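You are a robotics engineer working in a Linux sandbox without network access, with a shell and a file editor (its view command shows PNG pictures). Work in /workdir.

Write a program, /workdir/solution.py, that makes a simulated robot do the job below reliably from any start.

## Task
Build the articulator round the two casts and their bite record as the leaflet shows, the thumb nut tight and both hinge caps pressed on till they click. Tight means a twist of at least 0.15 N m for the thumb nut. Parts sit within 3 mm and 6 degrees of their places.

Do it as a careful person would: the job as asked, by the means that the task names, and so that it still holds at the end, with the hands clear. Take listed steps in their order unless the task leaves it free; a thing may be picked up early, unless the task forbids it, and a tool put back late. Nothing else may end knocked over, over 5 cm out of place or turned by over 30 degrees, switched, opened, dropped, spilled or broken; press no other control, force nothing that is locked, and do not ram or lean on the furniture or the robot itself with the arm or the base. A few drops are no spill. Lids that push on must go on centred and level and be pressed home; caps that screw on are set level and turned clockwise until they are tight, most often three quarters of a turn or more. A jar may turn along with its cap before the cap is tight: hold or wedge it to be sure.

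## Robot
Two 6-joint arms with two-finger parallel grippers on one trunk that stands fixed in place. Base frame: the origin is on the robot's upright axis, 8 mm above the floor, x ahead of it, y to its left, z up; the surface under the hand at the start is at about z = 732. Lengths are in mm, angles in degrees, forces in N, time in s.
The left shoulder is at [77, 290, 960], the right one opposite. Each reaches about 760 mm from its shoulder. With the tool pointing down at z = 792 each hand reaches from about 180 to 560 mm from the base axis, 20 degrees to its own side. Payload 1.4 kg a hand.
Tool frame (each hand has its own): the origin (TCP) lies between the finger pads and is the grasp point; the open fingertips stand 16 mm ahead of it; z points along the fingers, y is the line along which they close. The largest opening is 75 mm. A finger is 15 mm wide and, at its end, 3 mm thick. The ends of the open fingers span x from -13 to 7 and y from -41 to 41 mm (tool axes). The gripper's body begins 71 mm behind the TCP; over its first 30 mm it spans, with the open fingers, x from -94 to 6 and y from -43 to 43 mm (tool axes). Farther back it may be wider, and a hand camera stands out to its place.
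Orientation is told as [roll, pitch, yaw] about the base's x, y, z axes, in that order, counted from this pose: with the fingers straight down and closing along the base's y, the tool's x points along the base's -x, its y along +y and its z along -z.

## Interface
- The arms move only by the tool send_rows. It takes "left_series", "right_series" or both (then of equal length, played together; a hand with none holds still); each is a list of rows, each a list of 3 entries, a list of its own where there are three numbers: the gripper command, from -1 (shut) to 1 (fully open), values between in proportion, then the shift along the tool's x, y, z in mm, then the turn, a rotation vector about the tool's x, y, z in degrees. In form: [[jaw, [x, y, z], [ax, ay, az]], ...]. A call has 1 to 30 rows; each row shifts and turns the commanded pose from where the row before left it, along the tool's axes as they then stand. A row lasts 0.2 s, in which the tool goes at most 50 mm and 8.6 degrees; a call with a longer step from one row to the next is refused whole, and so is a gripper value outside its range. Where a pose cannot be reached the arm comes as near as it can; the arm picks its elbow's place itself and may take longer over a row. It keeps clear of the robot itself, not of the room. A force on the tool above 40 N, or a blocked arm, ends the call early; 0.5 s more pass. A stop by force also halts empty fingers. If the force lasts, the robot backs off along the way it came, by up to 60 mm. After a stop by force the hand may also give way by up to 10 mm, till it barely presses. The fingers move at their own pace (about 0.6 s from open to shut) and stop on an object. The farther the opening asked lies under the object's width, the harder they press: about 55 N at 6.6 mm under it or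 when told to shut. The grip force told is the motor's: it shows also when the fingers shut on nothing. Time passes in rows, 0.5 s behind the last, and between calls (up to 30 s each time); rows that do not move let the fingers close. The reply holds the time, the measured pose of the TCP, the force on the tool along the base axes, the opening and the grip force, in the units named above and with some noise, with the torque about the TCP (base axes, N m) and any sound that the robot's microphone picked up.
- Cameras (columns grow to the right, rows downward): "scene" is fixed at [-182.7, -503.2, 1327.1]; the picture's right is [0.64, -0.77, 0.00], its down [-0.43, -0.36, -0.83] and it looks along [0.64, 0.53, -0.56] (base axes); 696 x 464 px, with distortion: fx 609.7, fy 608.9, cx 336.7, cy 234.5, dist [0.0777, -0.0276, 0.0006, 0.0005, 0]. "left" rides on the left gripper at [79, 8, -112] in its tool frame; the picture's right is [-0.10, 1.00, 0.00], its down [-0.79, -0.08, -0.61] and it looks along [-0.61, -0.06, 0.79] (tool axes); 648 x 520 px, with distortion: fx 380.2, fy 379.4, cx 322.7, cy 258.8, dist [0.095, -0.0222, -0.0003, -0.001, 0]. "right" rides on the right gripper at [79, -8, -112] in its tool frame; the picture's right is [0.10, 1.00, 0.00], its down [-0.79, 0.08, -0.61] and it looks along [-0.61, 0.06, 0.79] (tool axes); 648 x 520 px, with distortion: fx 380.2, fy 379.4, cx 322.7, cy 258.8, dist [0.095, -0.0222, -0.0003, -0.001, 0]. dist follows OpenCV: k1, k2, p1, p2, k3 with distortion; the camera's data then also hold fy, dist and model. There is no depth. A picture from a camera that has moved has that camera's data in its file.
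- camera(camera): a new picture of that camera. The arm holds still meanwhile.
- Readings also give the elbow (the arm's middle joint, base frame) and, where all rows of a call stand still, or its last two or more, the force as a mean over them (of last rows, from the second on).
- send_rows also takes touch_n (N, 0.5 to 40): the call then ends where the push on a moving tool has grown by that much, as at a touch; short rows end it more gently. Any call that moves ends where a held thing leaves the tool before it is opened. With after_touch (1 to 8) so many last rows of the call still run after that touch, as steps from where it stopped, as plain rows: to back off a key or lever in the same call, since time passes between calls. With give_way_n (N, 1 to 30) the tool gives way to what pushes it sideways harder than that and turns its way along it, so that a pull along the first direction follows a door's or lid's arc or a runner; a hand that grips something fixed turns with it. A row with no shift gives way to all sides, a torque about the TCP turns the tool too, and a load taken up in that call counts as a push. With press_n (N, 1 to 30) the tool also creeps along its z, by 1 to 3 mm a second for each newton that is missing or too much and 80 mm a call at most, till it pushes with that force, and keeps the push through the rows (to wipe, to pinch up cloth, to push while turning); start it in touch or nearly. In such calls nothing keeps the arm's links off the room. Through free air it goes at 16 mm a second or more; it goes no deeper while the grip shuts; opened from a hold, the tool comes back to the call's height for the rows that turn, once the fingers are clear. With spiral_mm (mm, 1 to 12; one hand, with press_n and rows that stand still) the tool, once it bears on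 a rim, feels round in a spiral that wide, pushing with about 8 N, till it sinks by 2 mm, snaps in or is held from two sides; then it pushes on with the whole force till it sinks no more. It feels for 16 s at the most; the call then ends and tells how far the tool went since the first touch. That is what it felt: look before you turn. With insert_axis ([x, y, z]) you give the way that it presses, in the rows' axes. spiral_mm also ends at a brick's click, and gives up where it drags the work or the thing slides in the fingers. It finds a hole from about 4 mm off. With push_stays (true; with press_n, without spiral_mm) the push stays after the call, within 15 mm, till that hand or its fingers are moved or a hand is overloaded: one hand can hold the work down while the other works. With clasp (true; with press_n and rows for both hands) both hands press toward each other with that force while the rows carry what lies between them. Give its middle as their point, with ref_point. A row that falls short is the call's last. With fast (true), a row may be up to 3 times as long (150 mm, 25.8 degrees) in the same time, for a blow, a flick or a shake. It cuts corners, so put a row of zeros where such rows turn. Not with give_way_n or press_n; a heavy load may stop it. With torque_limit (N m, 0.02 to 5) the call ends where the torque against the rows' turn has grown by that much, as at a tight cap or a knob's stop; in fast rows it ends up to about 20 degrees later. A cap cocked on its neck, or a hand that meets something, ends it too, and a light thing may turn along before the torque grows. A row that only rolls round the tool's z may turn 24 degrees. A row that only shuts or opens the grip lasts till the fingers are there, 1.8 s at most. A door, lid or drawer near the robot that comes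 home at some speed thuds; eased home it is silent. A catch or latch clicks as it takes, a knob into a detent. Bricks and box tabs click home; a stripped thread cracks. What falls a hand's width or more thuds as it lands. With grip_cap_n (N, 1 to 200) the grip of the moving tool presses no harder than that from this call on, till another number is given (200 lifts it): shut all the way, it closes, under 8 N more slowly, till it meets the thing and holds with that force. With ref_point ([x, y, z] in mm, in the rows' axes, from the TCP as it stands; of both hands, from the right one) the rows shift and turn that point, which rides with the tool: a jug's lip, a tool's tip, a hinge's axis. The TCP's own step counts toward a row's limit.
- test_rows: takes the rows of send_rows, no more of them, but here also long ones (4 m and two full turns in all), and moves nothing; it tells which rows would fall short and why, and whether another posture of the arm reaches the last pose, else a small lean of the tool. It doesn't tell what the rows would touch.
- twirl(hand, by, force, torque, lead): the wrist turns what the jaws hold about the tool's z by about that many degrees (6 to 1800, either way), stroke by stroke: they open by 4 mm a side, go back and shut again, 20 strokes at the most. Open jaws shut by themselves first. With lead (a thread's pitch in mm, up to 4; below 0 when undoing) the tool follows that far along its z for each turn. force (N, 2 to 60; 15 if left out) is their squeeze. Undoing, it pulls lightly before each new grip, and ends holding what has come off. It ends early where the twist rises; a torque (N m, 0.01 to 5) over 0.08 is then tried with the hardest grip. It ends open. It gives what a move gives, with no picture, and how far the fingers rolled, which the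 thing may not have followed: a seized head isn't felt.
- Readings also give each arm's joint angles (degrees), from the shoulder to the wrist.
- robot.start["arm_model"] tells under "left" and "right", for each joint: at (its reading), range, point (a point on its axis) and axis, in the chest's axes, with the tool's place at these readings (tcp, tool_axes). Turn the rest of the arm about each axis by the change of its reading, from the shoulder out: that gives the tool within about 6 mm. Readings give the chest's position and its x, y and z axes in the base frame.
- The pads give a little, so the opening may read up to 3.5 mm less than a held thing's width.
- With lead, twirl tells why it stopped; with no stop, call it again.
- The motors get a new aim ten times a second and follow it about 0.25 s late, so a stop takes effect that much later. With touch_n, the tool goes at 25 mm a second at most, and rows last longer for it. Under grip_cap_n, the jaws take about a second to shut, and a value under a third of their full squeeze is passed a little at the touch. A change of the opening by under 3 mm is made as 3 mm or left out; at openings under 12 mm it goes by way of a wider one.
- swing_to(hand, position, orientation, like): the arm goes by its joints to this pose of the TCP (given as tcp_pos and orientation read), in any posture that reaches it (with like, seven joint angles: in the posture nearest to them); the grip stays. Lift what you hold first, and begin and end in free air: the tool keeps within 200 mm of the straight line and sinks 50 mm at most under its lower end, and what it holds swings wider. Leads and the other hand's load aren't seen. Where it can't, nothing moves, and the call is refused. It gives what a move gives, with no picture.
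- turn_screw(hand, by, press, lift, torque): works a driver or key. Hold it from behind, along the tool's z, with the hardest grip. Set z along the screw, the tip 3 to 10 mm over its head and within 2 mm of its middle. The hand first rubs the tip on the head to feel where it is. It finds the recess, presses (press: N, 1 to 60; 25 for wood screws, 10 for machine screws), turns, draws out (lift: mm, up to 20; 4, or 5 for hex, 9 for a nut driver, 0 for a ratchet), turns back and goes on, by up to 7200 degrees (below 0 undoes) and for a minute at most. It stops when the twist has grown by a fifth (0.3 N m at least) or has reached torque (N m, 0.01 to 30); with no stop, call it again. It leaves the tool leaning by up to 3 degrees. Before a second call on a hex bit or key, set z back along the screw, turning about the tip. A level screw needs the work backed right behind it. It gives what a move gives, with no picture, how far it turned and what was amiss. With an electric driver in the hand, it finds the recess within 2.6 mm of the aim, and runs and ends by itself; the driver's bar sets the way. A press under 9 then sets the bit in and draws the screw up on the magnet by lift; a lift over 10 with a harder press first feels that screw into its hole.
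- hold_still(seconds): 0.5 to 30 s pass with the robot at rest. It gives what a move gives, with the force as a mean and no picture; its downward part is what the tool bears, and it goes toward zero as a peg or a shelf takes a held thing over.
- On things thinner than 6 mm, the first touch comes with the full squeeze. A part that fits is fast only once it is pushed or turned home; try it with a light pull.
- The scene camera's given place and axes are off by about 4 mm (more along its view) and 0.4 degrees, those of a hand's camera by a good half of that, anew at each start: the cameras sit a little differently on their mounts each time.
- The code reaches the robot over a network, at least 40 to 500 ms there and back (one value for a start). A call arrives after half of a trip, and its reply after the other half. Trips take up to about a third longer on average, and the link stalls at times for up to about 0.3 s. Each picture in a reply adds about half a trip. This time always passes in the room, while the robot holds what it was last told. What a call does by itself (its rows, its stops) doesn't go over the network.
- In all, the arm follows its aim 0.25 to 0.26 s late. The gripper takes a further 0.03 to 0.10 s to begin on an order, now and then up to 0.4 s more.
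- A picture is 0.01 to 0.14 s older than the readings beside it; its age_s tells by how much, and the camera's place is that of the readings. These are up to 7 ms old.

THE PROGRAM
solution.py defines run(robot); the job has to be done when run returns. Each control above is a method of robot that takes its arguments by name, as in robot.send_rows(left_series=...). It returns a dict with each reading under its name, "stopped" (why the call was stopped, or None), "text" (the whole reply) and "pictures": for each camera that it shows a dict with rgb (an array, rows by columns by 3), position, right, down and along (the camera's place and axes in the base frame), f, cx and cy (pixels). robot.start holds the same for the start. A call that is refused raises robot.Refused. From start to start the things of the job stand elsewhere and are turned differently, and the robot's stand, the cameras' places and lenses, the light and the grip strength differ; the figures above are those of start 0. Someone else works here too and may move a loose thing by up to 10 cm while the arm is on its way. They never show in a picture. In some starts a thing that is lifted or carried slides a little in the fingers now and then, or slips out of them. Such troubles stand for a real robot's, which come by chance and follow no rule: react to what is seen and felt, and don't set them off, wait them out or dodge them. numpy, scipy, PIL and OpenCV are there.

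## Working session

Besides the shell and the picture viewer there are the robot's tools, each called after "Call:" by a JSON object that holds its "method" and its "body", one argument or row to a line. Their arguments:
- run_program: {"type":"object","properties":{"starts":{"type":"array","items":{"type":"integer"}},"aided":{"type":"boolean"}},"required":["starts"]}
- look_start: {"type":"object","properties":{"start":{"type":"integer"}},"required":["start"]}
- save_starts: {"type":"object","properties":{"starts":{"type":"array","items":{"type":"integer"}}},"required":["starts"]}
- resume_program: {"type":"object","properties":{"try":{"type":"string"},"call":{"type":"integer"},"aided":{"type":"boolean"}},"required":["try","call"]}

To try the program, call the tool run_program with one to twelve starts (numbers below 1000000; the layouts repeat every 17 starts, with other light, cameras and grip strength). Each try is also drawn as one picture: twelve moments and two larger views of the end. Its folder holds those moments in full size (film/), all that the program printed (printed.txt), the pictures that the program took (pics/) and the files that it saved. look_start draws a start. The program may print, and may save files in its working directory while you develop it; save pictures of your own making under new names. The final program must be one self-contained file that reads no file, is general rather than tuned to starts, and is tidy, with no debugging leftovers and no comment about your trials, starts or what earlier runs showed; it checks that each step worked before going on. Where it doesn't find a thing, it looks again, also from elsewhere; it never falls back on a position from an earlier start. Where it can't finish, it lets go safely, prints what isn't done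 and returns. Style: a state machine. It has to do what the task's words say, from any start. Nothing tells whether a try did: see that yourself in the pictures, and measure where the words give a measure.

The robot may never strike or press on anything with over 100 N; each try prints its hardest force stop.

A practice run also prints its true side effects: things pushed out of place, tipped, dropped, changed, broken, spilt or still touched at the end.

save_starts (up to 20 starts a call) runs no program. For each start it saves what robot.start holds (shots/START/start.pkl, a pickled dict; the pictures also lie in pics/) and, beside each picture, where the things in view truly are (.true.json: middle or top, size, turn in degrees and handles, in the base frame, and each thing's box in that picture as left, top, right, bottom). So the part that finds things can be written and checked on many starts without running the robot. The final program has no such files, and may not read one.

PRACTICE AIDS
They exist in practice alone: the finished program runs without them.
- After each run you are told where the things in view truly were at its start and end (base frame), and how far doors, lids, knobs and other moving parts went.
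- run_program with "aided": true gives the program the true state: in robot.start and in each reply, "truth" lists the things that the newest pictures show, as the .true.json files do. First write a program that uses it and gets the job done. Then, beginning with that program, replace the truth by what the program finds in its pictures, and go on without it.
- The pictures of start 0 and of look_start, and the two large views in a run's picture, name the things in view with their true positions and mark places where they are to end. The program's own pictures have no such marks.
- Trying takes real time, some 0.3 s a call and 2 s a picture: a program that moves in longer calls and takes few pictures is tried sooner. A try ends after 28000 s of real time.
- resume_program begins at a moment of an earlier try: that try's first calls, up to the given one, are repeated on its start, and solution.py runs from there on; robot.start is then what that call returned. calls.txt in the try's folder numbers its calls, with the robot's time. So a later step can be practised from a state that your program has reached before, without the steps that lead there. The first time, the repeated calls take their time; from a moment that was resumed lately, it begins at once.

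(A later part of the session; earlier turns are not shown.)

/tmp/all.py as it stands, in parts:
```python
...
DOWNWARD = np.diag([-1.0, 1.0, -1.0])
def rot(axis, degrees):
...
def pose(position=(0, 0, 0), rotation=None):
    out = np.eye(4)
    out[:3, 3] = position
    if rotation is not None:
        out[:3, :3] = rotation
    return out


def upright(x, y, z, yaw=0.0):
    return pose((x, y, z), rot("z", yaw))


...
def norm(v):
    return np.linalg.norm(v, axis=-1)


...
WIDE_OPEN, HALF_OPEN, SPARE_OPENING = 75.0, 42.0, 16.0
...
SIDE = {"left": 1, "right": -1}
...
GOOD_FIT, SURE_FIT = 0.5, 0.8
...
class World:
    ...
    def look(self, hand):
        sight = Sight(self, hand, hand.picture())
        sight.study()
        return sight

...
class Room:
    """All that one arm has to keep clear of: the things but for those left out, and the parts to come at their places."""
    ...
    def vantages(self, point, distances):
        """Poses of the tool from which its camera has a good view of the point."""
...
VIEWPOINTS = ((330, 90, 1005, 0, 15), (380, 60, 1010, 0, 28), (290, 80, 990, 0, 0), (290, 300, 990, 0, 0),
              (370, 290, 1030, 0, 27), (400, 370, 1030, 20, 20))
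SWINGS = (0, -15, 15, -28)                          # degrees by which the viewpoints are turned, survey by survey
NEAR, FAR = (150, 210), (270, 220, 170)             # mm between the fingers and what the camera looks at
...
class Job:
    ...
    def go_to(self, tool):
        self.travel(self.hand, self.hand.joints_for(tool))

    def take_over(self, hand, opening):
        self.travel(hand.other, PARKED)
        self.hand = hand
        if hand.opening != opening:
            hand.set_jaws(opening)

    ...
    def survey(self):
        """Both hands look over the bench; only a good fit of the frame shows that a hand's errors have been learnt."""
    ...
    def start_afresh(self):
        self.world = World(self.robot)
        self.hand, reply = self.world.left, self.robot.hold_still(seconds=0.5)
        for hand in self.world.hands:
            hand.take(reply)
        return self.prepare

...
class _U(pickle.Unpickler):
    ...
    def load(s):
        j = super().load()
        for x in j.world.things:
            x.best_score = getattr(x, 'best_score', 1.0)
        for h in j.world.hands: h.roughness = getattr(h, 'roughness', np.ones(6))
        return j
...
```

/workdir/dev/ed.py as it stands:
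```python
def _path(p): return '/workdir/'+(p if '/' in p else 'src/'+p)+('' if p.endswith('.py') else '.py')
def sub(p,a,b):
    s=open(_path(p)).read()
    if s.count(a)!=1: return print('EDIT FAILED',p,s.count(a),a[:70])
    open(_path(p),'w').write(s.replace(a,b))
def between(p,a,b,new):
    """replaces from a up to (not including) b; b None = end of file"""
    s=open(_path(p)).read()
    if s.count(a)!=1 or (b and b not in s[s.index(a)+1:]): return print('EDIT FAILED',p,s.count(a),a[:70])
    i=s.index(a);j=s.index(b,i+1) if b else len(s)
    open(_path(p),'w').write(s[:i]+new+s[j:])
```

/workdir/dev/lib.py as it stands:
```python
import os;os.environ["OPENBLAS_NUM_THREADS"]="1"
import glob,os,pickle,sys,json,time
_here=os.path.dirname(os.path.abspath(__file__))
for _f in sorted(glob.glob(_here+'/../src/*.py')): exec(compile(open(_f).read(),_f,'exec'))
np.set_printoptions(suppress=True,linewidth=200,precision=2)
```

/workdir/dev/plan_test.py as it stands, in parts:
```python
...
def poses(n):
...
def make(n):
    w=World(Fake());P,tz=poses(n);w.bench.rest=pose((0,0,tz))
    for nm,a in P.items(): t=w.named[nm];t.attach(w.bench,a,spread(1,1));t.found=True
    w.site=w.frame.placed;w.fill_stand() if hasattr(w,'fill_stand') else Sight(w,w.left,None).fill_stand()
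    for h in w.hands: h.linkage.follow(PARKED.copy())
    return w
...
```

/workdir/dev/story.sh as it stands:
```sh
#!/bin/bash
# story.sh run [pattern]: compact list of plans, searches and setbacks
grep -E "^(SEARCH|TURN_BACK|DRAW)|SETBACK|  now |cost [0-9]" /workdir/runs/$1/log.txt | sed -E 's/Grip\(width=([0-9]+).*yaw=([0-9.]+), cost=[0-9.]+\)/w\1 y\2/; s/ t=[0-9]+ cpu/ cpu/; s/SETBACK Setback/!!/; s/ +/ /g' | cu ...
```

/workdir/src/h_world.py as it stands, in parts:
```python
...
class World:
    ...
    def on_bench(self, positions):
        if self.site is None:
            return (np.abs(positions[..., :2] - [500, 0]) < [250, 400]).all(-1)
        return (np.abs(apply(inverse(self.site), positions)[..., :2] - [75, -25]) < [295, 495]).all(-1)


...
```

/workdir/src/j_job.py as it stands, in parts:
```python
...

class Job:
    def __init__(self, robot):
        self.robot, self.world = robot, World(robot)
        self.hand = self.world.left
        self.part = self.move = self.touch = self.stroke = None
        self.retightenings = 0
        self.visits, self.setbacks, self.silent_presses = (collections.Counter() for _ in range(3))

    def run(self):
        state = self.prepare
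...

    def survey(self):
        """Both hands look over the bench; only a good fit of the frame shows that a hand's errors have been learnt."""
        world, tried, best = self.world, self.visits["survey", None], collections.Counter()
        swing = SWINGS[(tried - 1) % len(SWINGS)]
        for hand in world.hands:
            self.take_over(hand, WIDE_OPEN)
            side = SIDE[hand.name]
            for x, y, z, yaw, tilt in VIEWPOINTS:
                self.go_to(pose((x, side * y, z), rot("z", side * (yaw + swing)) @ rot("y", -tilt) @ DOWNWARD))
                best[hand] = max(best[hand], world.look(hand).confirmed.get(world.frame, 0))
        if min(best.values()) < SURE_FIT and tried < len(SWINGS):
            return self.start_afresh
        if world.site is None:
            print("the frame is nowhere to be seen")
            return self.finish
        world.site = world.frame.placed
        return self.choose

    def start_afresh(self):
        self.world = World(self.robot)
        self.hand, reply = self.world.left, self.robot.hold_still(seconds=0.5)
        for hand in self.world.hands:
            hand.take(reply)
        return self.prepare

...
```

```bash
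cd /workdir && for s in 1002 1070; do grep -E "^(SURVEY|START|SEARCH|CHOOSE)|look" runs/042_start$s/log.txt | head -34 | cut -c1-130; dev/story.sh 042_start$s; done; python3 - <<'E'
import glob,json
for n in (16,1019,1002,1036,1053,1070,1021,1006,1074,1042,1017,1051):
    T={}
    for f in glob.glob('/workdir/shots/%d/pics/*.true.json'%n):
        j=json.load(open(f));j=j if isinstance(j,list) else j.get('things',j)
        for t in j: T[t['name']]=t
    print(n,[(k[-5:],T[k]['centre'][:2]) for k in ('mounting plate','post stand') if k in T])
E
```

```text
SURVEY  #12 t=18 cpu=0
  look #14 p5 l 0.5s 
  look #16 p6 l 0.4s 
  look #18 p7 l 1.1s 
  look #20 p8 l 0.4s 
  look #22 p9 l 0.5s 
  look #24 p10 l 0.0s 
  look #27 p11 r 1.9s +ffra 93/87, +itab 94/100, +mpla 98/100, +lcas 92/100, +brec 98/100
  look #29 p12 r 0.9s ffra 90/23, itab 93/100, mpla 98/100, lcas 94/82, brec 98/100, +llea 82/27, +ucas 69/100
  look #31 p13 r 0.7s ffra 92/78, itab 93/100, mpla 98/93, lcas 90/100, brec 98/100, ucas 69/32
  look #33 p14 r 1.1s ffra 93/88, llea 80/27, mpla 98/65, lcas 91/47, brec 97/55, ucas 58/100, +aarm 74/83
  look #35 p15 r 1.1s ffra 96/42, llea 79/60, itab 91/100, mpla 88/100, lcas 95/100, brec 98/100, ucas 64/100
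  look #37 p16 r 1.1s ffra 98/45, llea 84/78, mpla 98/100, ucas 70/100, +lcap 87/100
START_AFRESH  #37 t=68 cpu=10
SURVEY  #49 t=84 cpu=10
  look #51 p21 l 2.3s +ffra 93/88, +itab 93/100, +lcas 97/95, +brec 98/100
  look #53 p22 l 1.1s ffra 93/37, itab 98/100, lcas 97/100, brec 98/100, +llea 79/32, +mpla 98/100, +ucas 77/100, +aarm 61/82
  look #55 p23 l 1.2s ffra 90/75, itab 97/100, mpla 95/48, lcas 94/54, brec 99/100, aarm 57/78
  look #57 p24 l 1.2s lcas 94/59, !aarm 37/61
  look #59 p25 l 1.1s llea 86/24, itab 96/100, mpla 98/100, lcas 96/100, brec 98/100, ucas 68/100, !aarm 20/100
  look #61 p26 l 0.3s 
  look #64 p27 r 1.3s ffra 94/44, itab 88/100, mpla 96/83, lcas 96/100, brec 98/100, ucas 57/100
  look #66 p28 r 0.7s itab 86/100, mpla 98/100, lcas 89/39, brec 98/100, ucas 58/100
  look #68 p29 r 0.5s ffra 94/65, itab 91/100, lcas 87/76, brec 98/100
  look #70 p30 r 1.1s ffra 93/87, llea 89/20, itab 89/100, mpla 98/100, lcas 96/60, ucas 61/100, +aarm 71/68
  look #72 p31 r 1.1s ffra 97/39, llea 79/39, itab 86/100, mpla 98/100, lcas 97/100, brec 98/100, ucas 64/100
  look #74 p32 r 1.0s ffra 98/48, llea 74/73, itab 88/100, mpla 98/100, lcas 85/68, ucas 66/100
CHOOSE  #74 t=137 cpu=23
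SEARCH left post #74 t=137 cpu=23
  look #76 p33 r 1.0s ffra 81/100, llea 87/54, itab 87/100, mpla 98/100, lcas 95/75, ucas 75/56, aarm 75/70
  look #78 p34 r 1.0s ffra 89/100, llea 88/34, itab 84/100, mpla 98/100, lcas 92/59, brec 96/45, ucas 64/100
  look #81 p35 l 1.0s ffra 96/100, llea 83/61, mpla 99/43, ucas 72/100, aarm 71/95, +ssta 73/81, +tnut 95/91, +lcap 99/100, +rcap 
CHOOSE left post #81 t=159 cpu=27
  look #86 p36 r 0.4s itab 78/100
SEARCH left post #74 cpu=23| now True [ 387.56 -528.19 796.78] tilt 0| incisal table right w30 y0.0 tilt 49 cost 8.1 | mounting plate right w54 y0.0 tilt 24 cost 1.0 | lower cast right w57 y90 tilt 0 cost 2.0 | lower cast right w57 y90 tilt 0 cost 1.9 | bite record right w48 y270 tilt 36 cost 8.5 stopover| bite record right w59 y0.0 tilt 24 cost 2.1 | upper cast right w58 y0.0 tilt 44 cost 3.8 | left post right w18 y0.0 tilt 12 cost 0.5 | right post right w18 y0.0 tilt 24 cost 1.1 | arm right w26 y0.0 tilt 0 cost 0.1 | thumb nut right w24 y0.0 tilt -24 cost 2.5 | left cap right w27 y0.0 tilt 12 cost 0.3 | touch right cost 0.2 lean 22 [0. 0. 0.]| right cap right w27 y0.0 tilt 0 cost 1.3 | touch right cost 0.0 lean 10 [0. 0. 0.]| incisal pin right w18 y0.0 tilt 12 cost 0.8 |
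SURVEY  #12 t=19 cpu=0
  look #14 p5 l 0.4s 
  look #16 p6 l 0.5s 
  look #18 p7 l 0.8s 
  look #20 p8 l 0.5s 
  look #22 p9 l 0.4s 
  look #24 p10 l 0.0s 
  look #27 p11 r 1.9s +ffra 88/88, +itab 87/100, +mpla 98/100, +lcas 93/100, +brec 99/100
  look #29 p12 r 1.1s ffra 80/24, itab 84/100, mpla 98/100, lcas 97/93, brec 99/100, +llea 61/27, +ucas 69/100
  look #31 p13 r 1.1s ffra 88/77, itab 87/100, mpla 95/93, lcas 95/100, brec 99/100, ucas 71/27
  look #33 p14 r 1.1s ffra 95/86, llea 81/23, mpla 98/64, lcas 86/42, brec 94/50, ucas 63/100, +aarm 73/85
  look #35 p15 r 1.1s ffra 98/44, llea 80/59, itab 91/100, mpla 85/100, lcas 95/100, brec 98/100, ucas 69/100
  look #37 p16 r 1.4s ffra 96/49, llea 76/73, mpla 99/100, ucas 71/100, +lcap 85/100
START_AFRESH  #37 t=66 cpu=11
SURVEY  #49 t=82 cpu=11
  look #51 p21 l 1.9s +ffra 90/85, +llea 88/20, +itab 84/100, +lcas 79/94, +brec 99/100
  look #53 p22 l 0.9s ffra 83/44, llea 65/29, itab 88/100, lcas 80/100, brec 99/100, +mpla 99/100, +ucas 74/100
  look #55 p23 l 0.6s ffra 83/78, itab 83/100, mpla 99/49, lcas 98/54, brec 99/100
  look #57 p24 l 0.5s lcas 93/61
  look #59 p25 l 1.0s llea 84/26, itab 87/100, mpla 99/100, lcas 98/100, brec 99/100, ucas 72/100
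  look #61 p26 l 0.2s 
  look #64 p27 r 1.2s ffra 87/43, itab 85/100, mpla 98/81, lcas 90/100, brec 99/100, ucas 69/100
  look #66 p28 r 0.7s itab 82/100, mpla 98/100, lcas 98/46, brec 99/100, ucas 66/100
  look #68 p29 r 0.5s ffra 90/64, itab 84/100, lcas 82/73, brec 99/100
  look #70 p30 r 1.2s ffra 95/86, itab 88/89, mpla 94/100, lcas 93/59, ucas 64/100, +aarm 71/68
  look #72 p31 r 1.2s ffra 97/37, llea 74/37, itab 87/100, mpla 98/100, lcas 97/100, brec 99/100, ucas 68/100
  look #74 p32 r 1.1s ffra 98/50, llea 79/70, itab 85/100, mpla 99/100, lcas 88/69, brec 98/20, ucas 70/100
CHOOSE  #74 t=131 cpu=23
SEARCH left post #74 t=131 cpu=23
  look #76 p33 r 1.3s ffra 75/99, llea 87/53, itab 85/100, mpla 98/100, lcas 97/100, ucas 79/54, aarm 76/70
  look #78 p34 r 1.0s ffra 86/100, llea 88/34, itab 88/100, mpla 99/100, lcas 95/58, brec 99/44, ucas 68/100
  look #81 p35 l 1.1s ffra 67/100, llea 87/58, mpla 99/49, ucas 77/100, aarm 74/95, +ssta 73/81, +tnut 90/94, +lcap 99/70, +rcap 9
CHOOSE left post #81 t=152 cpu=26
  look #86 p36 r 0.3s itab 84/100
SEARCH left post #74 cpu=23| now True [ 386.68 -527.34 801.38] tilt 0| touch right cost 3.8 lean 48 [-20. -34.64 0. ]|DRAW incisal table #81 cpu=33| now True [658.74 -83.19 746.4 ] tilt 0| incisal table right w30 y0.0 tilt 44 cost 3.5 | mounting plate right w54 y0.0 tilt 24 cost 1.0 | lower cast right w57 y90 tilt 0 cost 2.1 | bite record right w48 y270 tilt 36 cost 8.5 stopover| bite record right w59 y0.0 tilt 24 cost 2.1 | upper cast right w58 y0.0 tilt 44 cost 3.8 | left post right w18 y0.0 tilt 12 cost 0.4 | right post right w18 y0.0 tilt 24 cost 1.1 | arm right w26 y0.0 tilt 0 cost 0.1 | thumb nut right w24 y0.0 tilt 36 cost 2.5 | left cap right w27 y0.0 tilt 0 cost 2.6 | touch right cost 0.2 lean 22 [0. 0. 0.]| right cap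 right w27 y0.0 tilt 0 cost 0.1 | touch right cost 0.0 lean 10 [0. 0. 0.]| incisal pin right w18 y0.0 tilt 12 cost 0.8 |
16 [('plate', [532.0, 302.0])]
1019 [('plate', [532.0, 303.0])]
1002 [('plate', [590.0, -162.0]), ('stand', [364.0, -566.0])]
1036 [('plate', [532.0, 303.0])]
1053 [('plate', [532.0, 302.0])]
1070 [('plate', [590.0, -162.0]), ('stand', [364.0, -565.0])]
1021 [('plate', [465.0, 202.0]), ('stand', [558.0, -187.0])]
1006 [('plate', [619.0, 318.0])]
1074 [('plate', [619.0, 318.0])]
1042 [('plate', [323.0, 181.0])]
1017 [('plate', [508.0, 254.0])]
1051 [('plate', [508.0, 254.0])]
```

```bash
cd /workdir && cat dev/plan_test.py; ls dev/*.py | tr '\n' ' '
```

```text
"""python3 plan_test.py N... (0-16 real layouts, >=100 synthetic)"""
from lib import *
NAMES={'articulator frame':['frame'],'articulator leaflet':['leaflet'],'post stand':['stand'],'incisal table':['incisal table'],'mounting plate':['mounting plate'],'yellow lower cast':['lower cast'],'bite record':['bite record'],'green upper cast':['upper cast'],'articulator arm':['arm'],'thumb nut':['thumb nut'],'hinge cap':['left cap','right cap']}
LAY=pickle.load(open('/workdir/dev/layouts.pkl','rb'))
class Fake:
    start=pickle.load(open('/workdir/shots/0/start.pkl','rb'))
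def poses(n):
    if n<17:
        P={nm:upright(*x['centre'][:2],0,x['yaw']+90) for k,names in NAMES.items() for x,nm in zip(LAY[n].get(k,[]),names)}
        P.setdefault('leaflet',P['frame']@pose((245,0,0)));return P,LAY[n]['articulator frame'][0]['centre'][2]-14
    r=np.random.default_rng(n);P,tz=poses(r.integers(17));F=P['frame']=P['frame']@upright(*r.normal(0,(15,25)),0,r.normal(0,2))
    def rel(nm): Q=poses(r.integers(17))[0];return inverse(Q['frame'])@Q[nm]
    kinds={s[0]:s[1] for s in STEPS};kinds.update(frame=FRAME,leaflet=LEAFLET,stand=STAND)
    out={'frame':F,'leaflet':F@rel('leaflet')}
    for nm in ['stand','arm','upper cast','lower cast','mounting plate','bite record','incisal table','left cap','right cap','thumb nut']:
        for _ in range(2000):
            src=r.choice(['left cap','right cap','thumb nut','incisal table']) if kinds[nm].period==ROUND and r.random()<.4 else nm
            a=F@rel(src);a=shifted(a,np.r_[r.normal(0,25,2),0])@upright(0,0,0,r.normal(0,5) if nm=='stand' else r.uniform(0,360))
            sk=apply(a,kinds[nm].shape.skin);sk[:,2]=12;loc=apply(inverse(F),sk)
            d=min(norm(a[:2,3]-[60,s*300]) for s in(1,-1))
            if outside([p for k,b in out.items() for p in screens_of(kinds[k].shape,b)],sk).min()>22 and loc[:,0].min()>-185 and loc[:,1].min()>-470 and loc[:,1].max()<390 and loc[:,0].max()<315 and d<(615 if nm=='stand' else 720): break
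        out[nm]=a
    return out,tz
def make(n):
    w=World(Fake());P,tz=poses(n);w.bench.rest=pose((0,0,tz))
    for nm,a in P.items(): t=w.named[nm];t.attach(w.bench,a,spread(1,1));t.found=True
    w.site=w.frame.placed;w.fill_stand() if hasattr(w,'fill_stand') else Sight(w,w.left,None).fill_stand()
    for h in w.hands: h.linkage.follow(PARKED.copy())
    return w
def short(p): return p.name.split()[0][0]+p.name.split()[-1][:3]
def play(w,p,m):
    h=m.hand;s='%s:%s%.0f/%.0f'%(short(p),h.name[0],m.tilt,m.cost)
    dest=m.stopover[0].placed@m.stopover[1] if m.stopover else w.seat_of(p)
    try:
        if np.abs(h.other.joints-PARKED).max()>1: Room(w,h.other).way(PARKED)
    except Setback: s+='(NOPARK)'
    h.other.linkage.follow(PARKED.copy())
    try:
        h.reply=dict(h.reply);h.reply[h.name+'_finger_gap']=m.grip.opening
        t=p.placed@m.pick;g=h.joints_for(shifted(t,hover(p.shape,p.placed,t)*UP));Room(w,h).way(g);h.linkage.follow(h.joints_for(shifted(t,(40 if p.parent is w.stand else 25)*UP)))
    except Setback as e: s+='(NOWAY1)'
    try:
        p.attach(h.tool,inverse(m.place),spread(1,1));h.reply[h.name+'_finger_gap']=m.grip.width
        g=h.joints_for(shifted(dest@m.place,((0 if m.stopover and m.stopover[0] is w.bench else p.kind.mouth)+15)*UP));Room(w,h,[p]).way(g,p)
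    except Setback as e: s+='(NOWAY2)'
    h.linkage.follow(h.joints_for(shifted(dest@m.place,hover(p.shape,dest,dest@m.place)*UP)));h.reply[h.name+'_finger_gap']=m.grip.opening
    p.attach(*(m.stopover or (w.frame,p.seat)),spread(1,1));p.set_on=p.fastened=not m.stopover
    return s+('>t%.0f'%tilt_of(dest) if m.stopover else '')
def job(w,upto=None):
    j=Job.__new__(Job);j.world=w;out=[];j.setbacks=collections.Counter()
    for _ in range(30 if upto is None else 7):
        p=j.part=next((p for p in w.parts[:upto] if not p.done),None)
        if not p: break
        state=j.look_ahead
        try:
            while state.__name__ not in('approach','draw'): state=state()
            if state==j.draw: d=j.touch;out.append('DRAG %s %s/%.0f'%(short(p),d.shift[:2].round(),d.cost));p.rest=shifted(p.rest,d.shift)
            else: out.append(play(w,j.part,j.move))
            if p.kind is NUT and p.done: s=Planner(w,p).stroke();out.append('s%.0f'%(s.first-s.last))
        except Setback as e:
            out.append('FAIL %s %s'%(short(p),p.middle[:2].round()));p.attach(w.frame,p.seat,spread(1,1));p.set_on=p.fastened=True
    return out
if __name__=='__main__':
  for n in map(int,sys.argv[1:]):
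    w=make(n);t0=time.time();print(n,w.frame.placed[:2,3].round(),' '.join(job(w)),'%.0fs'%(time.time()-t0),flush=True)
dev/arm_eval.py dev/b1.py dev/b2.py dev/b3.py dev/base0.py dev/boot.py dev/build.py dev/calib.py dev/closeups.py dev/collect.py dev/crop.py dev/drops.py dev/ed.py dev/fall_test.py dev/fit_arm.py dev/fit_finger.py dev/fit_frame.py dev/fit_leaf.py dev/fit_parts.py dev/gather.py dev/hunt_dbg.py dev/hunt_plan.py dev/hunt_test.py dev/joints.py dev/lag.py dev/lag2.py dev/layouts.py dev/lib.py dev/loc_all.py dev/loc_test.py dev/misfits.py dev/mont.py dev/nut.py dev/plan_test.py dev/plate.py dev/plot.py dev/refit_arm.py dev/replay.py dev/snap.py dev/survey_test.py dev/t1.py dev/tools.py dev/truth.py dev/wrapper.py dev/x_aside.py dev/x_drop.py dev/x_fine.py dev/x_nut.py dev/x_nut2.py dev/x_nut3.py dev/x_res.py dev/x_slip.py 
```

```bash
cd /workdir && cat > /tmp/e1.py <<'E'
from ed import *
between('j_job',"    def survey(self):","    def start_afresh(self):",'''    def survey(self):
        """Both hands look over the bench; only a good fit of the frame shows that a hand's errors have been learnt."""
        def look_from(hand, tools):
            for tool in tools:
                self.take_over(hand, WIDE_OPEN)
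                self.go_to(tool)
                best[hand] = max(best[hand], world.look(hand).confirmed.get(world.frame, 0))

        world, tried, best = self.world, self.visits["survey", None], collections.Counter()
        for hand in world.hands:
            look_from(hand, viewpoints(SIDE[hand.name], SWINGS[(tried - 1) % len(SWINGS)]))
        if world.site is None:
            print("the frame is nowhere to be seen")
            return self.start_afresh if tried < 2 * len(SWINGS) else self.finish
        for hand in world.hands:
            if best[hand] < SURE_FIT:
                look_from(hand, Room(world, hand).vantages(world.frame.middle, FAR))
        world.site = world.frame.placed
        return self.start_afresh if min(best.values()) < SURE_FIT and tried < 3 else self.choose

''')
sub('j_job','''class Job:
''','''def viewpoints(side, swing):
    return [pose((x, side * y, z), rot("z", side * (yaw + swing)) @ rot("y", -tilt) @ DOWNWARD) for x, y, z, yaw, tilt in VIEWPOINTS]


class Job:
''')
sub('h_world',"            return (np.abs(positions[..., :2] - [500, 0]) < [250, 400]).all(-1)","            return (np.abs(positions[..., :2] - [475, 0]) < [275, 500]).all(-1)")
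sub('dev/plan_test',"def poses(n):\n","""def poses(n):
    if n>=1000:
        P,tz=poses(n%1000);R=upright(0,0,0,45 if n<2000 else -45);return {k:R@a for k,a in P.items()},tz
""")
sub('dev/plan_test',"    w=make(n);t0","""    P=poses(n)[0];far=max(min(norm(a[:2,3]-[77,s*290]) for s in(1,-1))+(70 if k in('stand','frame') else 0) for k,a in P.items() if k!='leaflet')
    if n>=1000 and (far>690 or min(a[0,3] for a in P.values())<150): print(n,'unlikely',round(far),round(min(a[0,3] for a in P.values())));continue
    w=make(n);t0""")
E
dev/py /tmp/e1.py; (dev/py plan_test.py $(seq 1000 1016) > /tmp/a.txt 2>&1 & dev/py plan_test.py $(seq 2000 2016) > /tmp/b.txt 2>&1; wait); cat /tmp/a.txt /tmp/b.txt | cut -c1-330
```

```text
1000 unlikely 532 6
1001 unlikely 582 69
1002 unlikely 641 23
1003 unlikely 495 90
1004 unlikely 614 -32
1005 unlikely 551 59
1006 unlikely 680 56
1007 unlikely 597 6
1008 unlikely 631 34
1009 unlikely 504 30
1010 unlikely 559 -45
1011 unlikely 525 -19
1012 unlikely 526 -87
1013 unlikely 551 -59
1014 unlikely 579 73
1015 unlikely 539 -67
1016 unlikely 603 16
2000 unlikely 535 6
2001 unlikely 558 13
2002 unlikely 451 22
2003 unlikely 593 102
2004 unlikely 667 77
2005 unlikely 563 42
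2006 [ 305. -303.] itab:l36/1 mpla:r0/0 lcas:r0/2 brec:r0/6>t0 brec:r0/1 ucas:r24/3 lpos:r-12/0 rpos:r-12/0 FAIL aarm [ 159. -408.] FAIL tnut [ 190. -247.] lcap:r12/0 rcap:r12/0 ipin:r0/1 68s
2007 [ 363. -274.] itab:r0/0 mpla:r12/1 lcas:r-12/0 brec:r36/3 DRAG ucas [-31.  26.]/3 ucas:r36/11>t0 ucas:r0/1 lpos:r0/1 rpos:r-12/0 aarm:r-24/5(NOWAY2) tnut:r0/1 s216 FAIL lcap [ 155. -490.] rcap:r0/0 ipin:r0/1 41s
2008 unlikely 539 65
2009 [ 354. -226.] FAIL itab [ 169. -202.] mpla:r0/1 lcas:r12/1 brec:r36/7>t0 brec:r0/2 ucas:r0/1 lpos:r-12/1 rpos:r-12/0 DRAG aarm [ 7. 39.]/6 DRAG aarm [  7. -39.]/4 aarm:r-24/4 tnut:r0/1 s216 FAIL lcap [ 168. -437.] rcap:r0/0 ipin:r0/1 98s
2010 [ 416. -224.] itab:r24/1 mpla:r12/1 lcas:r36/2 brec:r44/2 ucas:r24/1 lpos:r12/1 rpos:r12/1 aarm:r0/0 tnut:r0/1 s216 lcap:r-41/4 rcap:r-12/1 ipin:r24/0 11s
2011 unlikely 676 80
2012 unlikely 695 45
2013 [ 390. -253.] rcap:r12/4>t0 itab:r0/0 mpla:r24/6>t0 mpla:r0/1 lcas:l49/3 brec:r49/13>t0 brec:r24/2 ucas:r24/2 lpos:r0/1 rpos:r-12/0 aarm:r-24/13(NOWAY2)>t0 aarm:r-12/6 tnut:r-12/1 s224 lcap:r12/0 rcap:r12/0 ipin:r24/1 20s
2014 unlikely 582 43
2015 unlikely 608 66
2016 [ 450. -307.] DRAG itab [-31. -26.]/4 itab:r36/3 mpla:r24/1 lcas:r0/2 brec:r36/9>t0 brec:r24/2 ucas:r44/4 lpos:r12/1 rpos:r12/1 aarm:r0/0 tnut:r-24/2 s216 lcap:r36/3 rcap:r0/0 ipin:r24/1 19s
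```

```bash
cd /workdir && cat dev/x_slip.py; for s in 36 1023 1015 1045; do dev/story.sh 042_start$s | tr '|' '\n' | grep -A4 '!!' | tr '\n' '|'; echo; done; grep -h "left the tool" runs/0{22,23,25,26,30,31,37,42}*/printed.txt | cut -d: -f1 | sort | uniq -c
```

```text
# test harness: lets parts slip out on the way (first carry of the chosen parts)
import random
SLIP_P = {}
SLIP_ALL = 0.6
_travel = Job.travel
def travel(self, hand, joints):
    part = self.held if hand is self.hand else None
    if part and not hasattr(part, 'slipped'):
        rng = random.Random(int(self.world.frame.middle[0] * 1000) + len(part.name)); part.slipped = rng.random() < SLIP_P.get(part.name.split()[-1], SLIP_ALL)
        if part.slipped:
            hand.synchronise(); path = np.vstack(Room(self.world, hand, [part]).way(joints, part)); path = path[:rng.randint(1, len(path))]
            if len(path) > 6: hand.follow(path[:-5])
            rows = [r for q in list(path[-5:]) + [path[-1]] * 2 for r in hand.rows_to(q + hand.load)]
            for r in rows[-4:]: r[0] = 2 * min(hand.gap + 6, 75) / 75 - 1
            hand.take(self.robot.send_rows(**{hand.name + '_series': rows})); hand.set_jaws(0)
            print('DROP', part.name, (part.middle - self.world.frame.middle).round())
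            raise Setback('slip')
    _travel(self, hand, joints)
Job.travel = travel
 !!('stopped: stopped in row 6 (left hand): the held thing left the tool; the commanded po|SEARCH thumb nut #330 cpu=69| now True [245.51 -67.47 754.9 ] tilt 1| thumb nut left w24 y0.0 tilt 24 cost 1.2 | left cap right w27 y0.0 tilt 36 cost 1.0 |
 !!('stopped: stopped in row 9 (right hand): the held thing left the tool; the commanded p|SEARCH arm #366 cpu=72| now True [ 442.22 -307.6 748.15] tilt 1| arm right w26 y180.0 tilt -12 cost 10.6 stopover| arm right w26 y0.0 tilt 44 cost 5.5 |
 !!('it does not sit right')| left post left w18 y0.0 tilt 12 cost 0.3 | left post left w18 y0.0 tilt 12 cost 0.1 | right post right w18 y0.0 tilt 44 cost 5.5 | arm left w26 y0.0 tilt 24 cost 0.7 |
 !!('it has moved')| bite record left w48 y270 tilt 24 cost 2.1 | upper cast left w58 y0.0 tilt 24 cost 0.6 | left post right w18 y0.0 tilt 36 cost 7.9 stopover| left post left w18 y0.0 tilt 36 cost 1.8 |
      1 bring, incisal pin
      2 bring, thumb nut
      1 carry, incisal pin
      1 lift, arm
      1 lift, mounting plate
```

```bash
cd /workdir && sed -i 's/^SLIP_ALL = .*/SLIP_ALL = 0.45/' dev/x_slip.py && python3 dev/build.py dev/x_slip.py && tail -3 solution.py; cat dev/build.py
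```

```text
2754 lines
            raise Setback('slip')
    _travel(self, hand, joints)
Job.travel = travel
"""python3 dev/build.py [final] [extra.py ...]: concatenates src (and the dev wrapper) into solution.py"""
import glob,sys
text=''.join(open(f).read().rstrip('\n')+'\n\n\n' for f in sorted(glob.glob('/workdir/src/*.py')))
if 'final' not in sys.argv:
    text+=open('/workdir/dev/wrapper.py').read()
    for f in sys.argv[1:]: text+='\n\n'+open(f).read()
open('/workdir/solution.py','w').write(text.rstrip('\n')+'\n')
compile(text,'solution.py','exec');print(text.count('\n'),'lines')
```

Call:
{"method": "run_program", "body": {
  "starts": [51,52,55,57,58,60],
  "aided": true
}}

```text
start 51: the program ran to its end; ended at 2806 s after 1299 calls; force stops 0; side effects: none; picture: runs/043_start51/film.png
truly, at the start (base frame, mm): incisal table middle [336.0, 327.0, 746.0], turned -77.0 degrees; mounting plate middle [498.0, 230.0, 745.0], turned -176.0 degrees; yellow lower cast middle [255.0, 137.0, 755.0], turned 17.0 degrees; bite record middle [508.0, 323.0, 740.0], turned 77.0 degrees; green upper cast middle [317.0, 241.0, 765.0], turned -35.0 degrees; fork post middle [555.0, -164.0, 802.0], turned -102.0 degrees; fork post middle [534.0, -262.0, 802.0], turned -102.0 degrees; articulator arm middle [400.0, -92.0, 741.0], turned -83.0 degrees; incisal pin middle [545.0, -215.0, 797.0], turned -102.0 degrees; hinge cap middle [350.0, -237.0, 742.0], turned 122.0 degrees; hinge cap middle [283.0, -275.0, 742.0], turned 169.0 degrees; thumb nut middle [278.0, -18.0, 742.0], turned 134.0 degrees; articulator frame middle [402.0, 94.0, 749.0], turned -90.0 degrees; post stand middle [545.0, -213.0, 750.0], turned -102.0 degrees;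 articulator leaflet middle [653.0, 95.0, 868.0], turned -90.0 degrees; model tongue middle [392.0, 590.0, 756.0], turned -90.0 degrees
truly, at the end (base frame, mm): incisal table middle [340.0, 94.0, 756.0], turned -129.0 degrees; mounting plate middle [411.0, 94.0, 755.0], turned -91.0 degrees; yellow lower cast middle [411.0, 94.0, 778.0], turned -92.0 degrees; bite record middle [409.0, 94.0, 799.0], turned -90.0 degrees; green upper cast middle [410.0, 94.0, 831.0], turned -90.0 degrees; fork post middle [468.0, 149.0, 800.0], turned -90.0 degrees; fork post middle [469.0, 39.0, 800.0], turned -90.0 degrees; articulator arm middle [401.0, 94.0, 843.0], turned -90.0 degrees; incisal pin middle [340.0, 93.0, 817.0], turned -23.0 degrees; hinge cap middle [469.0, 39.0, 857.0], turned 133.0 degrees; hinge cap middle [468.0, 149.0, 857.0], turned -74.0 degrees; thumb nut middle [411.0, 94.0, 856.0], turned 158.0 degrees; disinfectant spray bottle trigger middle [526.0, -525.0, 1085.0], turned to -0.0 degrees (shut 0.0, open 20.0); disinfectant spray bottle middle [527.0, -555.0, 1017.0], turned -90.0 degrees; model tongue middle [392.0, 590.0, 756.0], turned -90.0 degrees; model molar middle [314.0, 681.0, 764.0], turned -90.0 degrees
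truly, parts that move: disinfectant spray bottle trigger turns from 0 (shut) to 20 (open) degrees: -0 at the start, -0 to -0 on the way, -0 at the end
DROP mounting plate [ 9.  0. 56.]
bring, mounting plate: slip
DROP bite record [ 3.  2. 86.]
bring, bite record: slip
DROP left post [ 43. -71. 108.]
bring, left post: slip
draw, left post: it did not follow the fingers
draw, left post: the hand has met something
grip, left post: the hand has met something
grip, left post: the hand has met something
grip, left post: the hand has met something
grip, left post: the hand has met something
DROP arm [  4.  -0. 138.]
bring, arm: slip
DROP left cap [ 44. -41. 149.]
bring, left cap: slip
calls 1299 pics 277 clock 2806 cpu 458

start 52: the program ran to its end; ended at 3398 s after 1471 calls; force stops 0; side effects: none; picture: runs/043_start52/film.png
truly, at the start (base frame, mm): incisal table middle [300.0, -17.0, 750.0], turned -88.0 degrees; mounting plate middle [465.0, 201.0, 749.0], turned -85.0 degrees; yellow lower cast middle [465.0, 368.0, 759.0], turned -159.0 degrees; bite record middle [553.0, 265.0, 745.0], turned -99.0 degrees; green upper cast middle [390.0, 241.0, 769.0], turned 94.0 degrees; fork post middle [568.0, -138.0, 806.0], turned -101.0 degrees; fork post middle [548.0, -236.0, 806.0], turned -101.0 degrees; articulator arm middle [428.0, -171.0, 745.0], turned 179.0 degrees; incisal pin middle [558.0, -189.0, 801.0], turned -101.0 degrees; hinge cap middle [302.0, -140.0, 747.0], turned -120.0 degrees; hinge cap middle [473.0, -391.0, 747.0], turned 164.0 degrees; thumb nut middle [369.0, -351.0, 746.0], turned 25.0 degrees; articulator frame middle [462.0, 57.0, 753.0], turned -90.0 degrees; post stand middle [558.0, -187.0, 754.0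], turned -101.0 degrees; articulator leaflet middle [711.0, 57.0, 872.0], turned -90.0 degrees
truly, at the end (base frame, mm): incisal table middle [401.0, 59.0, 760.0], turned -39.0 degrees; mounting plate middle [472.0, 58.0, 759.0], turned -90.0 degrees; yellow lower cast middle [472.0, 59.0, 782.0], turned -90.0 degrees; bite record middle [469.0, 59.0, 803.0], turned -92.0 degrees; green upper cast middle [471.0, 59.0, 835.0], turned -91.0 degrees; fork post middle [529.0, 113.0, 804.0], turned 90.0 degrees; fork post middle [529.0, 3.0, 804.0], turned 90.0 degrees; articulator arm middle [462.0, 60.0, 847.0], turned -91.0 degrees; incisal pin middle [400.0, 60.0, 821.0], turned -29.0 degrees; hinge cap middle [529.0, 113.0, 862.0], turned 144.0 degrees; hinge cap middle [529.0, 3.0, 862.0], turned 97.0 degrees; thumb nut middle [472.0, 59.0, 860.0], turned 52.0 degrees; disinfectant spray bottle trigger middle [585.0, -562.0, 1089.0], turned to -0.0 degrees (shut 0.0, open 20.0); disinfectant spray bottle middle [585.0, -593.0, 1021.0], turned -90.0 degrees; post stand middle [557.0, -186.0, 754.0], turned -103.0 degrees
truly, parts that move: disinfectant spray bottle trigger turns from 0 (shut) to 20 (open) degrees: -0 at the start, -0 to -0 on the way, -0 at the end
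DROP mounting plate [  1. 146.  61.]
bring, mounting plate: slip
DROP lower cast [10. 63. 94.]
bring, lower cast: slip
DROP left post [  25. -129.  124.]
bring, left post: slip
DROP right post [  69. -296.   94.]
bring, right post: slip
grip, right post: the hand has met something
grip, right post: the hand has met something
grip, right post: the fingers do not get round it
grip, right post: the hand has met something
DROP arm [-78.  40. 135.]
bring, arm: slip
DROP left cap [  7.  -7. 155.]
bring, left cap: slip
grip, left cap: the hand has met something
grip, left cap: the fingers do not get round it
DROP right cap [ -20. -248.  104.]
bring, right cap: slip
grip, right cap: the fingers do not get round it
grip, right cap: the fingers do not get round it
grip, right cap: stopped: stopped in row 8 (right hand): the arm was blocked (forearm on something outside); the commanded pose is now the measured one
calls 1471 pics 323 clock 3398 cpu 492

start 55: the program ran to its end; ended at 2541 s after 1038 calls; force stops 0; side effects: none; picture: runs/043_start55/film.png
truly, at the start (base frame, mm): incisal table middle [659.0, 384.0, 749.0], turned 149.0 degrees; mounting plate middle [490.0, 427.0, 748.0], turned 76.0 degrees; yellow lower cast middle [530.0, 248.0, 757.0], turned 56.0 degrees; bite record middle [337.0, 382.0, 743.0], turned -79.0 degrees; green upper cast middle [356.0, 252.0, 768.0], turned -41.0 degrees; fork post middle [546.0, -159.0, 805.0], turned -80.0 degrees; fork post middle [564.0, -258.0, 805.0], turned -80.0 degrees; articulator arm middle [382.0, -86.0, 744.0], turned -65.0 degrees; incisal pin middle [556.0, -210.0, 800.0], turned -80.0 degrees; hinge cap middle [695.0, -281.0, 745.0], turned -157.0 degrees; hinge cap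 middle [421.0, -313.0, 745.0], turned 104.0 degrees; thumb nut middle [538.0, -66.0, 745.0], turned -169.0 degrees; model molar middle [374.0, 692.0, 767.0], turned -91.0 degrees; model tongue middle [450.0, 599.0, 759.0], turned -91.0 degrees; disinfectant spray bottle middle [562.0, -548.0, 1020.0], turned -91.0 degrees; model incisor middle [426.0, 691.0, 770.0], turned -91.0 degrees
truly, at the end (base frame, mm): incisal table middle [389.0, 104.0, 759.0], turned 111.0 degrees; mounting plate middle [460.0, 103.0, 758.0], turned 89.0 degrees; yellow lower cast middle [460.0, 103.0, 780.0], turned -91.0 degrees; bite record middle [456.0, 102.0, 802.0], turned -91.0 degrees; green upper cast middle [459.0, 103.0, 833.0], turned -91.0 degrees; fork post middle [518.0, 158.0, 803.0], turned -91.0 degrees; fork post middle [421.0, -280.0, 749.0], turned -43.0 degrees; articulator arm middle [382.0, -86.0, 744.0], turned -65.0 degrees; incisal pin middle [555.0, -210.0, 800.0], turned -80.0 degrees; hinge cap middle [695.0, -281.0, 745.0], turned -157.0 degrees; hinge cap middle [440.0, -338.0, 745.0], turned 108.0 degrees; thumb nut middle [538.0, -66.0, 745.0], turned -169.0 degrees; disinfectant spray bottle middle [562.0, -548.0, 1020.0], turned -91.0 degrees; model tongue middle [450.0, 599.0, 759.0], turned -91.0 degrees; post stand middle [554.0, -209.0, 753.0], turned -80.0 degrees; articulator frame middle [450.0, 104.0, 752.0], turned -91.0 degrees
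truly, parts that move: disinfectant spray bottle trigger turns from 0 (shut) to 20 (open) degrees: -0 at the start, -0 to -0 on the way, -0 at the end
DROP incisal table [171. 270.  38.]
bring, incisal table: slip
grip, incisal table: the fingers do not get round it
grip, incisal table: the fingers do not get round it
grip, incisal table: the fingers do not get round it
DROP mounting plate [ 34. 322.  18.]
bring, mounting plate: slip
DROP bite record [-116.  279.   88.]
bring, bite record: slip
grip, bite record: the fingers closed to 0.3 mm
grip, bite record: the fingers closed to 0.3 mm
grip, bite record: the fingers closed to 0.0 mm
grip, bite record: the fingers closed to 0.0 mm
grip, bite record: the fingers closed to 0.0 mm
grip, bite record: the fingers closed to 0.5 mm
grip, bite record: the fingers closed to 0.8 mm
lift, bite record: stopped: stopped in row 6 (left hand): the held thing left the tool; the commanded pose is now the measured one
bring, bite record: it is not seen in the fingers
DROP upper cast [  3.   6. 107.]
bring, upper cast: slip
DROP right post [  39. -302.  119.]
bring, right post: slip
draw, right post: it is not under the fingers
draw, right post: it is not under the fingers
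draw, right post: it is not under the fingers
draw, right post: it is not under the fingers
draw, right post: it is not under the fingers
draw, right post: it is not under the fingers
draw, right post: it is not under the fingers
draw, right post: it is not under the fingers
draw, right post: it is not under the fingers
draw, right post: it is not under the fingers
not done: the right post is not fitted
not done: the arm is not fitted
not done: the thumb nut is not fitted
not done: the left cap is not fitted
not done: the right cap is not fitted
not done: the incisal pin is not fitted
calls 1038 pics 246 clock 2541 cpu 601

start 57: the program ran to its end; ended at 2105 s after 803 calls; force stops 0; side effects: ar record on the floor; picture: runs/043_start57/film.png
truly, at the start (base frame, mm): incisal table middle [397.0, 318.0, 749.0], turned 95.0 degrees; mounting plate middle [310.0, 147.0, 748.0], turned -172.0 degrees; yellow lower cast middle [481.0, 201.0, 758.0], turned 135.0 degrees; bite record middle [291.0, 63.0, 744.0], turned 100.0 degrees; green upper cast middle [582.0, 293.0, 769.0], turned -25.0 degrees; fork post middle [538.0, -212.0, 805.0], turned -91.0 degrees; fork post middle [536.0, -312.0, 805.0], turned -91.0 degrees; articulator arm middle [401.0, -176.0, 744.0], turned -109.0 degrees; incisal pin middle [538.0, -264.0, 801.0], turned -91.0 degrees; hinge cap middle [683.0, -315.0, 746.0], turned 109.0 degrees; hinge cap middle [662.0, -397.0, 746.0], turned -138.0 degrees; thumb nut middle [309.0, -40.0, 745.0], turned 18.0 degrees; articulator frame middle [430.0, 2.0, 752.0], turned -90.0 degrees; disinfectant spray bottle middle [547.0, -648.0, 1021.0], turned -90.0 degrees; articulator leaflet middle [681.0, 1.0,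 871.0], turned -90.0 degrees; post stand middle [537.0, -262.0, 753.0], turned -91.0 degrees
truly, at the end (base frame, mm): incisal table middle [368.0, 3.0, 759.0], turned 48.0 degrees; mounting plate middle [439.0, 2.0, 758.0], turned -91.0 degrees; yellow lower cast middle [439.0, 2.0, 781.0], turned -91.0 degrees; green upper cast middle [582.0, 293.0, 769.0], turned -25.0 degrees; fork post middle [538.0, -212.0, 805.0], turned -91.0 degrees; fork post middle [536.0, -312.0, 805.0], turned -91.0 degrees; articulator arm middle [401.0, -176.0, 744.0], turned -109.0 degrees; incisal pin middle [538.0, -264.0, 801.0], turned -91.0 degrees; hinge cap middle [683.0, -315.0, 746.0], turned 109.0 degrees; hinge cap middle [662.0, -397.0, 746.0], turned -138.0 degrees; thumb nut middle [309.0, -40.0, 745.0], turned 18.0 degrees; model tongue middle [425.0, 498.0, 760.0], turned -90.0 degrees; model molar middle [348.0, 590.0, 768.0], turned -90.0 degrees; disinfectant spray bottle middle [547.0, -648.0, 1021.0], turned -90.0 degrees; tooth stand middle [426.0, 618.0, 753.0], turned -90.0 degrees; model premolar middle [504.0, 589.0, 769.0], turned -90.0 degrees
truly, parts that move: disinfectant spray bottle trigger turns from 0 (shut) to 20 (open) degrees: -0 at the start, -0 to -0 on the way, -0 at the end
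DROP incisal table [-35. 297.  65.]
bring, incisal table: slip
DROP mounting plate [13.  0. 70.]
bring, mounting plate: slip
lift, lower cast: stopped: stopped in row 9 (left hand): the held thing left the tool; the commanded pose is now the measured one
DROP lower cast [26. 95. 95.]
bring, lower cast: slip
DROP bite record [-123.   67.   75.]
bring, bite record: slip
the bite record is nowhere to be seen
the bite record is nowhere to be seen
the bite record is nowhere to be seen
not done: the bite record is not fitted
not done: the upper cast is not fitted
not done: the left post is not fitted
not done: the right post is not fitted
not done: the arm is not fitted
not done: the thumb nut is not fitted
not done: the left cap is not fitted
not done: the right cap is not fitted
not done: the incisal pin is not fitted
calls 803 pics 275 clock 2105 cpu 273

start 58: the program ran to its end; ended at 2760 s after 1188 calls; force stops 0; side effects: none; picture: runs/043_start58/film.png
truly, at the start (base frame, mm): incisal table middle [379.0, 191.0, 746.0], turned 39.0 degrees; mounting plate middle [544.0, 230.0, 745.0], turned -95.0 degrees; yellow lower cast middle [305.0, 43.0, 755.0], turned -20.0 degrees; bite record middle [394.0, 385.0, 741.0], turned -10.0 degrees; green upper cast middle [614.0, 363.0, 765.0], turned 77.0 degrees; fork post middle [573.0, -145.0, 802.0], turned -95.0 degrees; fork post middle [565.0, -245.0, 802.0], turned -95.0 degrees; articulator arm middle [436.0, -128.0, 741.0], turned -86.0 degrees; incisal pin middle [569.0, -197.0, 797.0], turned -95.0 degrees; hinge cap middle [456.0, -237.0, 743.0], turned 74.0 degrees; hinge cap middle [696.0, -256.0, 743.0], turned -37.0 degrees; thumb nut middle [339.0, 246.0, 742.0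], turned -135.0 degrees; articulator frame middle [450.0, 63.0, 749.0], turned -86.0 degrees; disinfectant spray bottle middle [613.0, -578.0, 1017.0], turned -86.0 degrees; articulator leaflet middle [700.0, 79.0, 868.0], turned -86.0 degrees; model tongue middle [411.0, 557.0, 756.0], turned -86.0 degrees
truly, at the end (base frame, mm): incisal table middle [388.0, 59.0, 756.0], turned -160.0 degrees; mounting plate middle [459.0, 64.0, 755.0], turned -87.0 degrees; yellow lower cast middle [458.0, 64.0, 778.0], turned -88.0 degrees; bite record middle [456.0, 64.0, 799.0], turned -85.0 degrees; green upper cast middle [458.0, 64.0, 831.0], turned -84.0 degrees; fork post middle [513.0, 122.0, 800.0], turned 93.0 degrees; fork post middle [520.0, 13.0, 800.0], turned -86.0 degrees; articulator arm middle [449.0, 64.0, 843.0], turned -86.0 degrees; incisal pin middle [388.0, 60.0, 817.0], turned -27.0 degrees; hinge cap middle [513.0, 122.0, 858.0], turned 99.0 degrees; hinge cap middle [520.0, 13.0, 858.0], turned -22.0 degrees; thumb nut middle [459.0, 64.0, 856.0], turned -168.0 degrees; model tongue middle [411.0, 557.0, 756.0], turned -86.0 degrees; disinfectant spray bottle middle [613.0, -578.0, 1017.0], turned -86.0 degrees; model premolar middle [483.0, 654.0, 766.0], turned -86.0 degrees; tooth stand middle [403.0, 677.0, 750.0], turned -86.0 degrees
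truly, parts that move: disinfectant spray bottle trigger turns from 0 (shut) to 20 (open) degrees: -0 at the start, -0 to -0 on the way, -0 at the end
DROP incisal table [-58.  -5.  53.]
bring, incisal table: slip
DROP lower cast [-152.  -29.   23.]
bring, lower cast: slip
DROP upper cast [-13. 212.  89.]
bring, upper cast: slip
grip, upper cast: it is not between the fingers
grip, upper cast: it is not between the fingers
grip, upper cast: the arm does not reach there
DROP left post [ 22. -84. 127.]
bring, left post: slip
DROP arm [ -22. -197.  138.]
bring, arm: slip
DROP right cap [  6. -92. 136.]
bring, right cap: slip
calls 1188 pics 267 clock 2760 cpu 451

start 60: the program ran to its end; ended at 3096 s after 1611 calls; force stops 0; side effects: none; picture: runs/043_start60/film.png
truly, at the start (base frame, mm): incisal table middle [262.0, -23.0, 750.0], turned -163.0 degrees; mounting plate middle [280.0, 218.0, 749.0], turned -80.0 degrees; yellow lower cast middle [355.0, 312.0, 759.0], turned 24.0 degrees; bite record middle [453.0, 382.0, 745.0], turned 68.0 degrees; green upper cast middle [481.0, 229.0, 770.0], turned -107.0 degrees; fork post middle [510.0, -153.0, 806.0], turned -89.0 degrees; fork post middle [512.0, -253.0, 806.0], turned -89.0 degrees; articulator arm middle [384.0, -87.0, 746.0], turned -89.0 degrees; incisal pin middle [512.0, -205.0, 802.0], turned -89.0 degrees; hinge cap middle [428.0, -190.0, 747.0], turned 178.0 degrees; hinge cap middle [595.0, -211.0, 747.0], turned 22.0 degrees; thumb nut middle [520.0, -78.0, 746.0], turned -18.0 degrees; articulator frame middle [410.0, 91.0, 753.0], turned -91.0 degrees; disinfectant spray bottle trigger middle [522.0, -531.0, 1090.0], turned to -0.0 degrees (shut 0.0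, open 20.0); disinfectant spray bottle middle [522.0, -561.0, 1022.0], turned -91.0 degrees; articulator leaflet middle [667.0, 212.0, 872.0], turned -91.0 degrees
truly, at the end (base frame, mm): incisal table middle [347.0, 91.0, 760.0], turned -139.0 degrees; mounting plate middle [418.0, 90.0, 759.0], turned -92.0 degrees; yellow lower cast middle [418.0, 90.0, 782.0], turned -93.0 degrees; bite record middle [415.0, 90.0, 803.0], turned -92.0 degrees; green upper cast middle [417.0, 90.0, 835.0], turned -92.0 degrees; fork post middle [477.0, 144.0, 805.0], turned -91.0 degrees; fork post middle [474.0, 34.0, 805.0], turned -92.0 degrees; articulator arm middle [408.0, 91.0, 847.0], turned -91.0 degrees; incisal pin middle [346.0, 92.0, 822.0], turned -47.0 degrees; hinge cap middle [477.0, 144.0, 862.0], turned -153.0 degrees; hinge cap middle [474.0, 34.0, 862.0], turned -99.0 degrees; thumb nut middle [417.0, 90.0, 860.0], turned -92.0 degrees; disinfectant spray bottle trigger middle [522.0, -531.0, 1090.0], turned to -0.0 degrees (shut 0.0, open 20.0); disinfectant spray bottle middle [522.0, -561.0, 1022.0], turned -91.0 degrees; model tongue middle [409.0, 586.0, 761.0], turned -91.0 degrees; post stand middle [509.0, -203.0, 754.0], turned -90.0 degrees
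truly, parts that move: disinfectant spray bottle trigger turns from 0 (shut) to 20 (open) degrees: -0 at the start, -0 to -0 on the way, -0 at the end
DROP lower cast [-67. 219.  34.]
bring, lower cast: slip
DROP bite record [-94. 201.  67.]
bring, bite record: slip
DROP thumb nut [  1. -98. 108.]
bring, thumb nut: slip
insert, thumb nut: it does not go in
insert, thumb nut: it does not go in
insert, thumb nut: it does not go in
DROP right cap [ 183. -301.  113.]
bring, right cap: slip
DROP incisal pin [-59.   0. 178.]
bring, incisal pin: slip
calls 1611 pics 291 clock 3096 cpu 328
```

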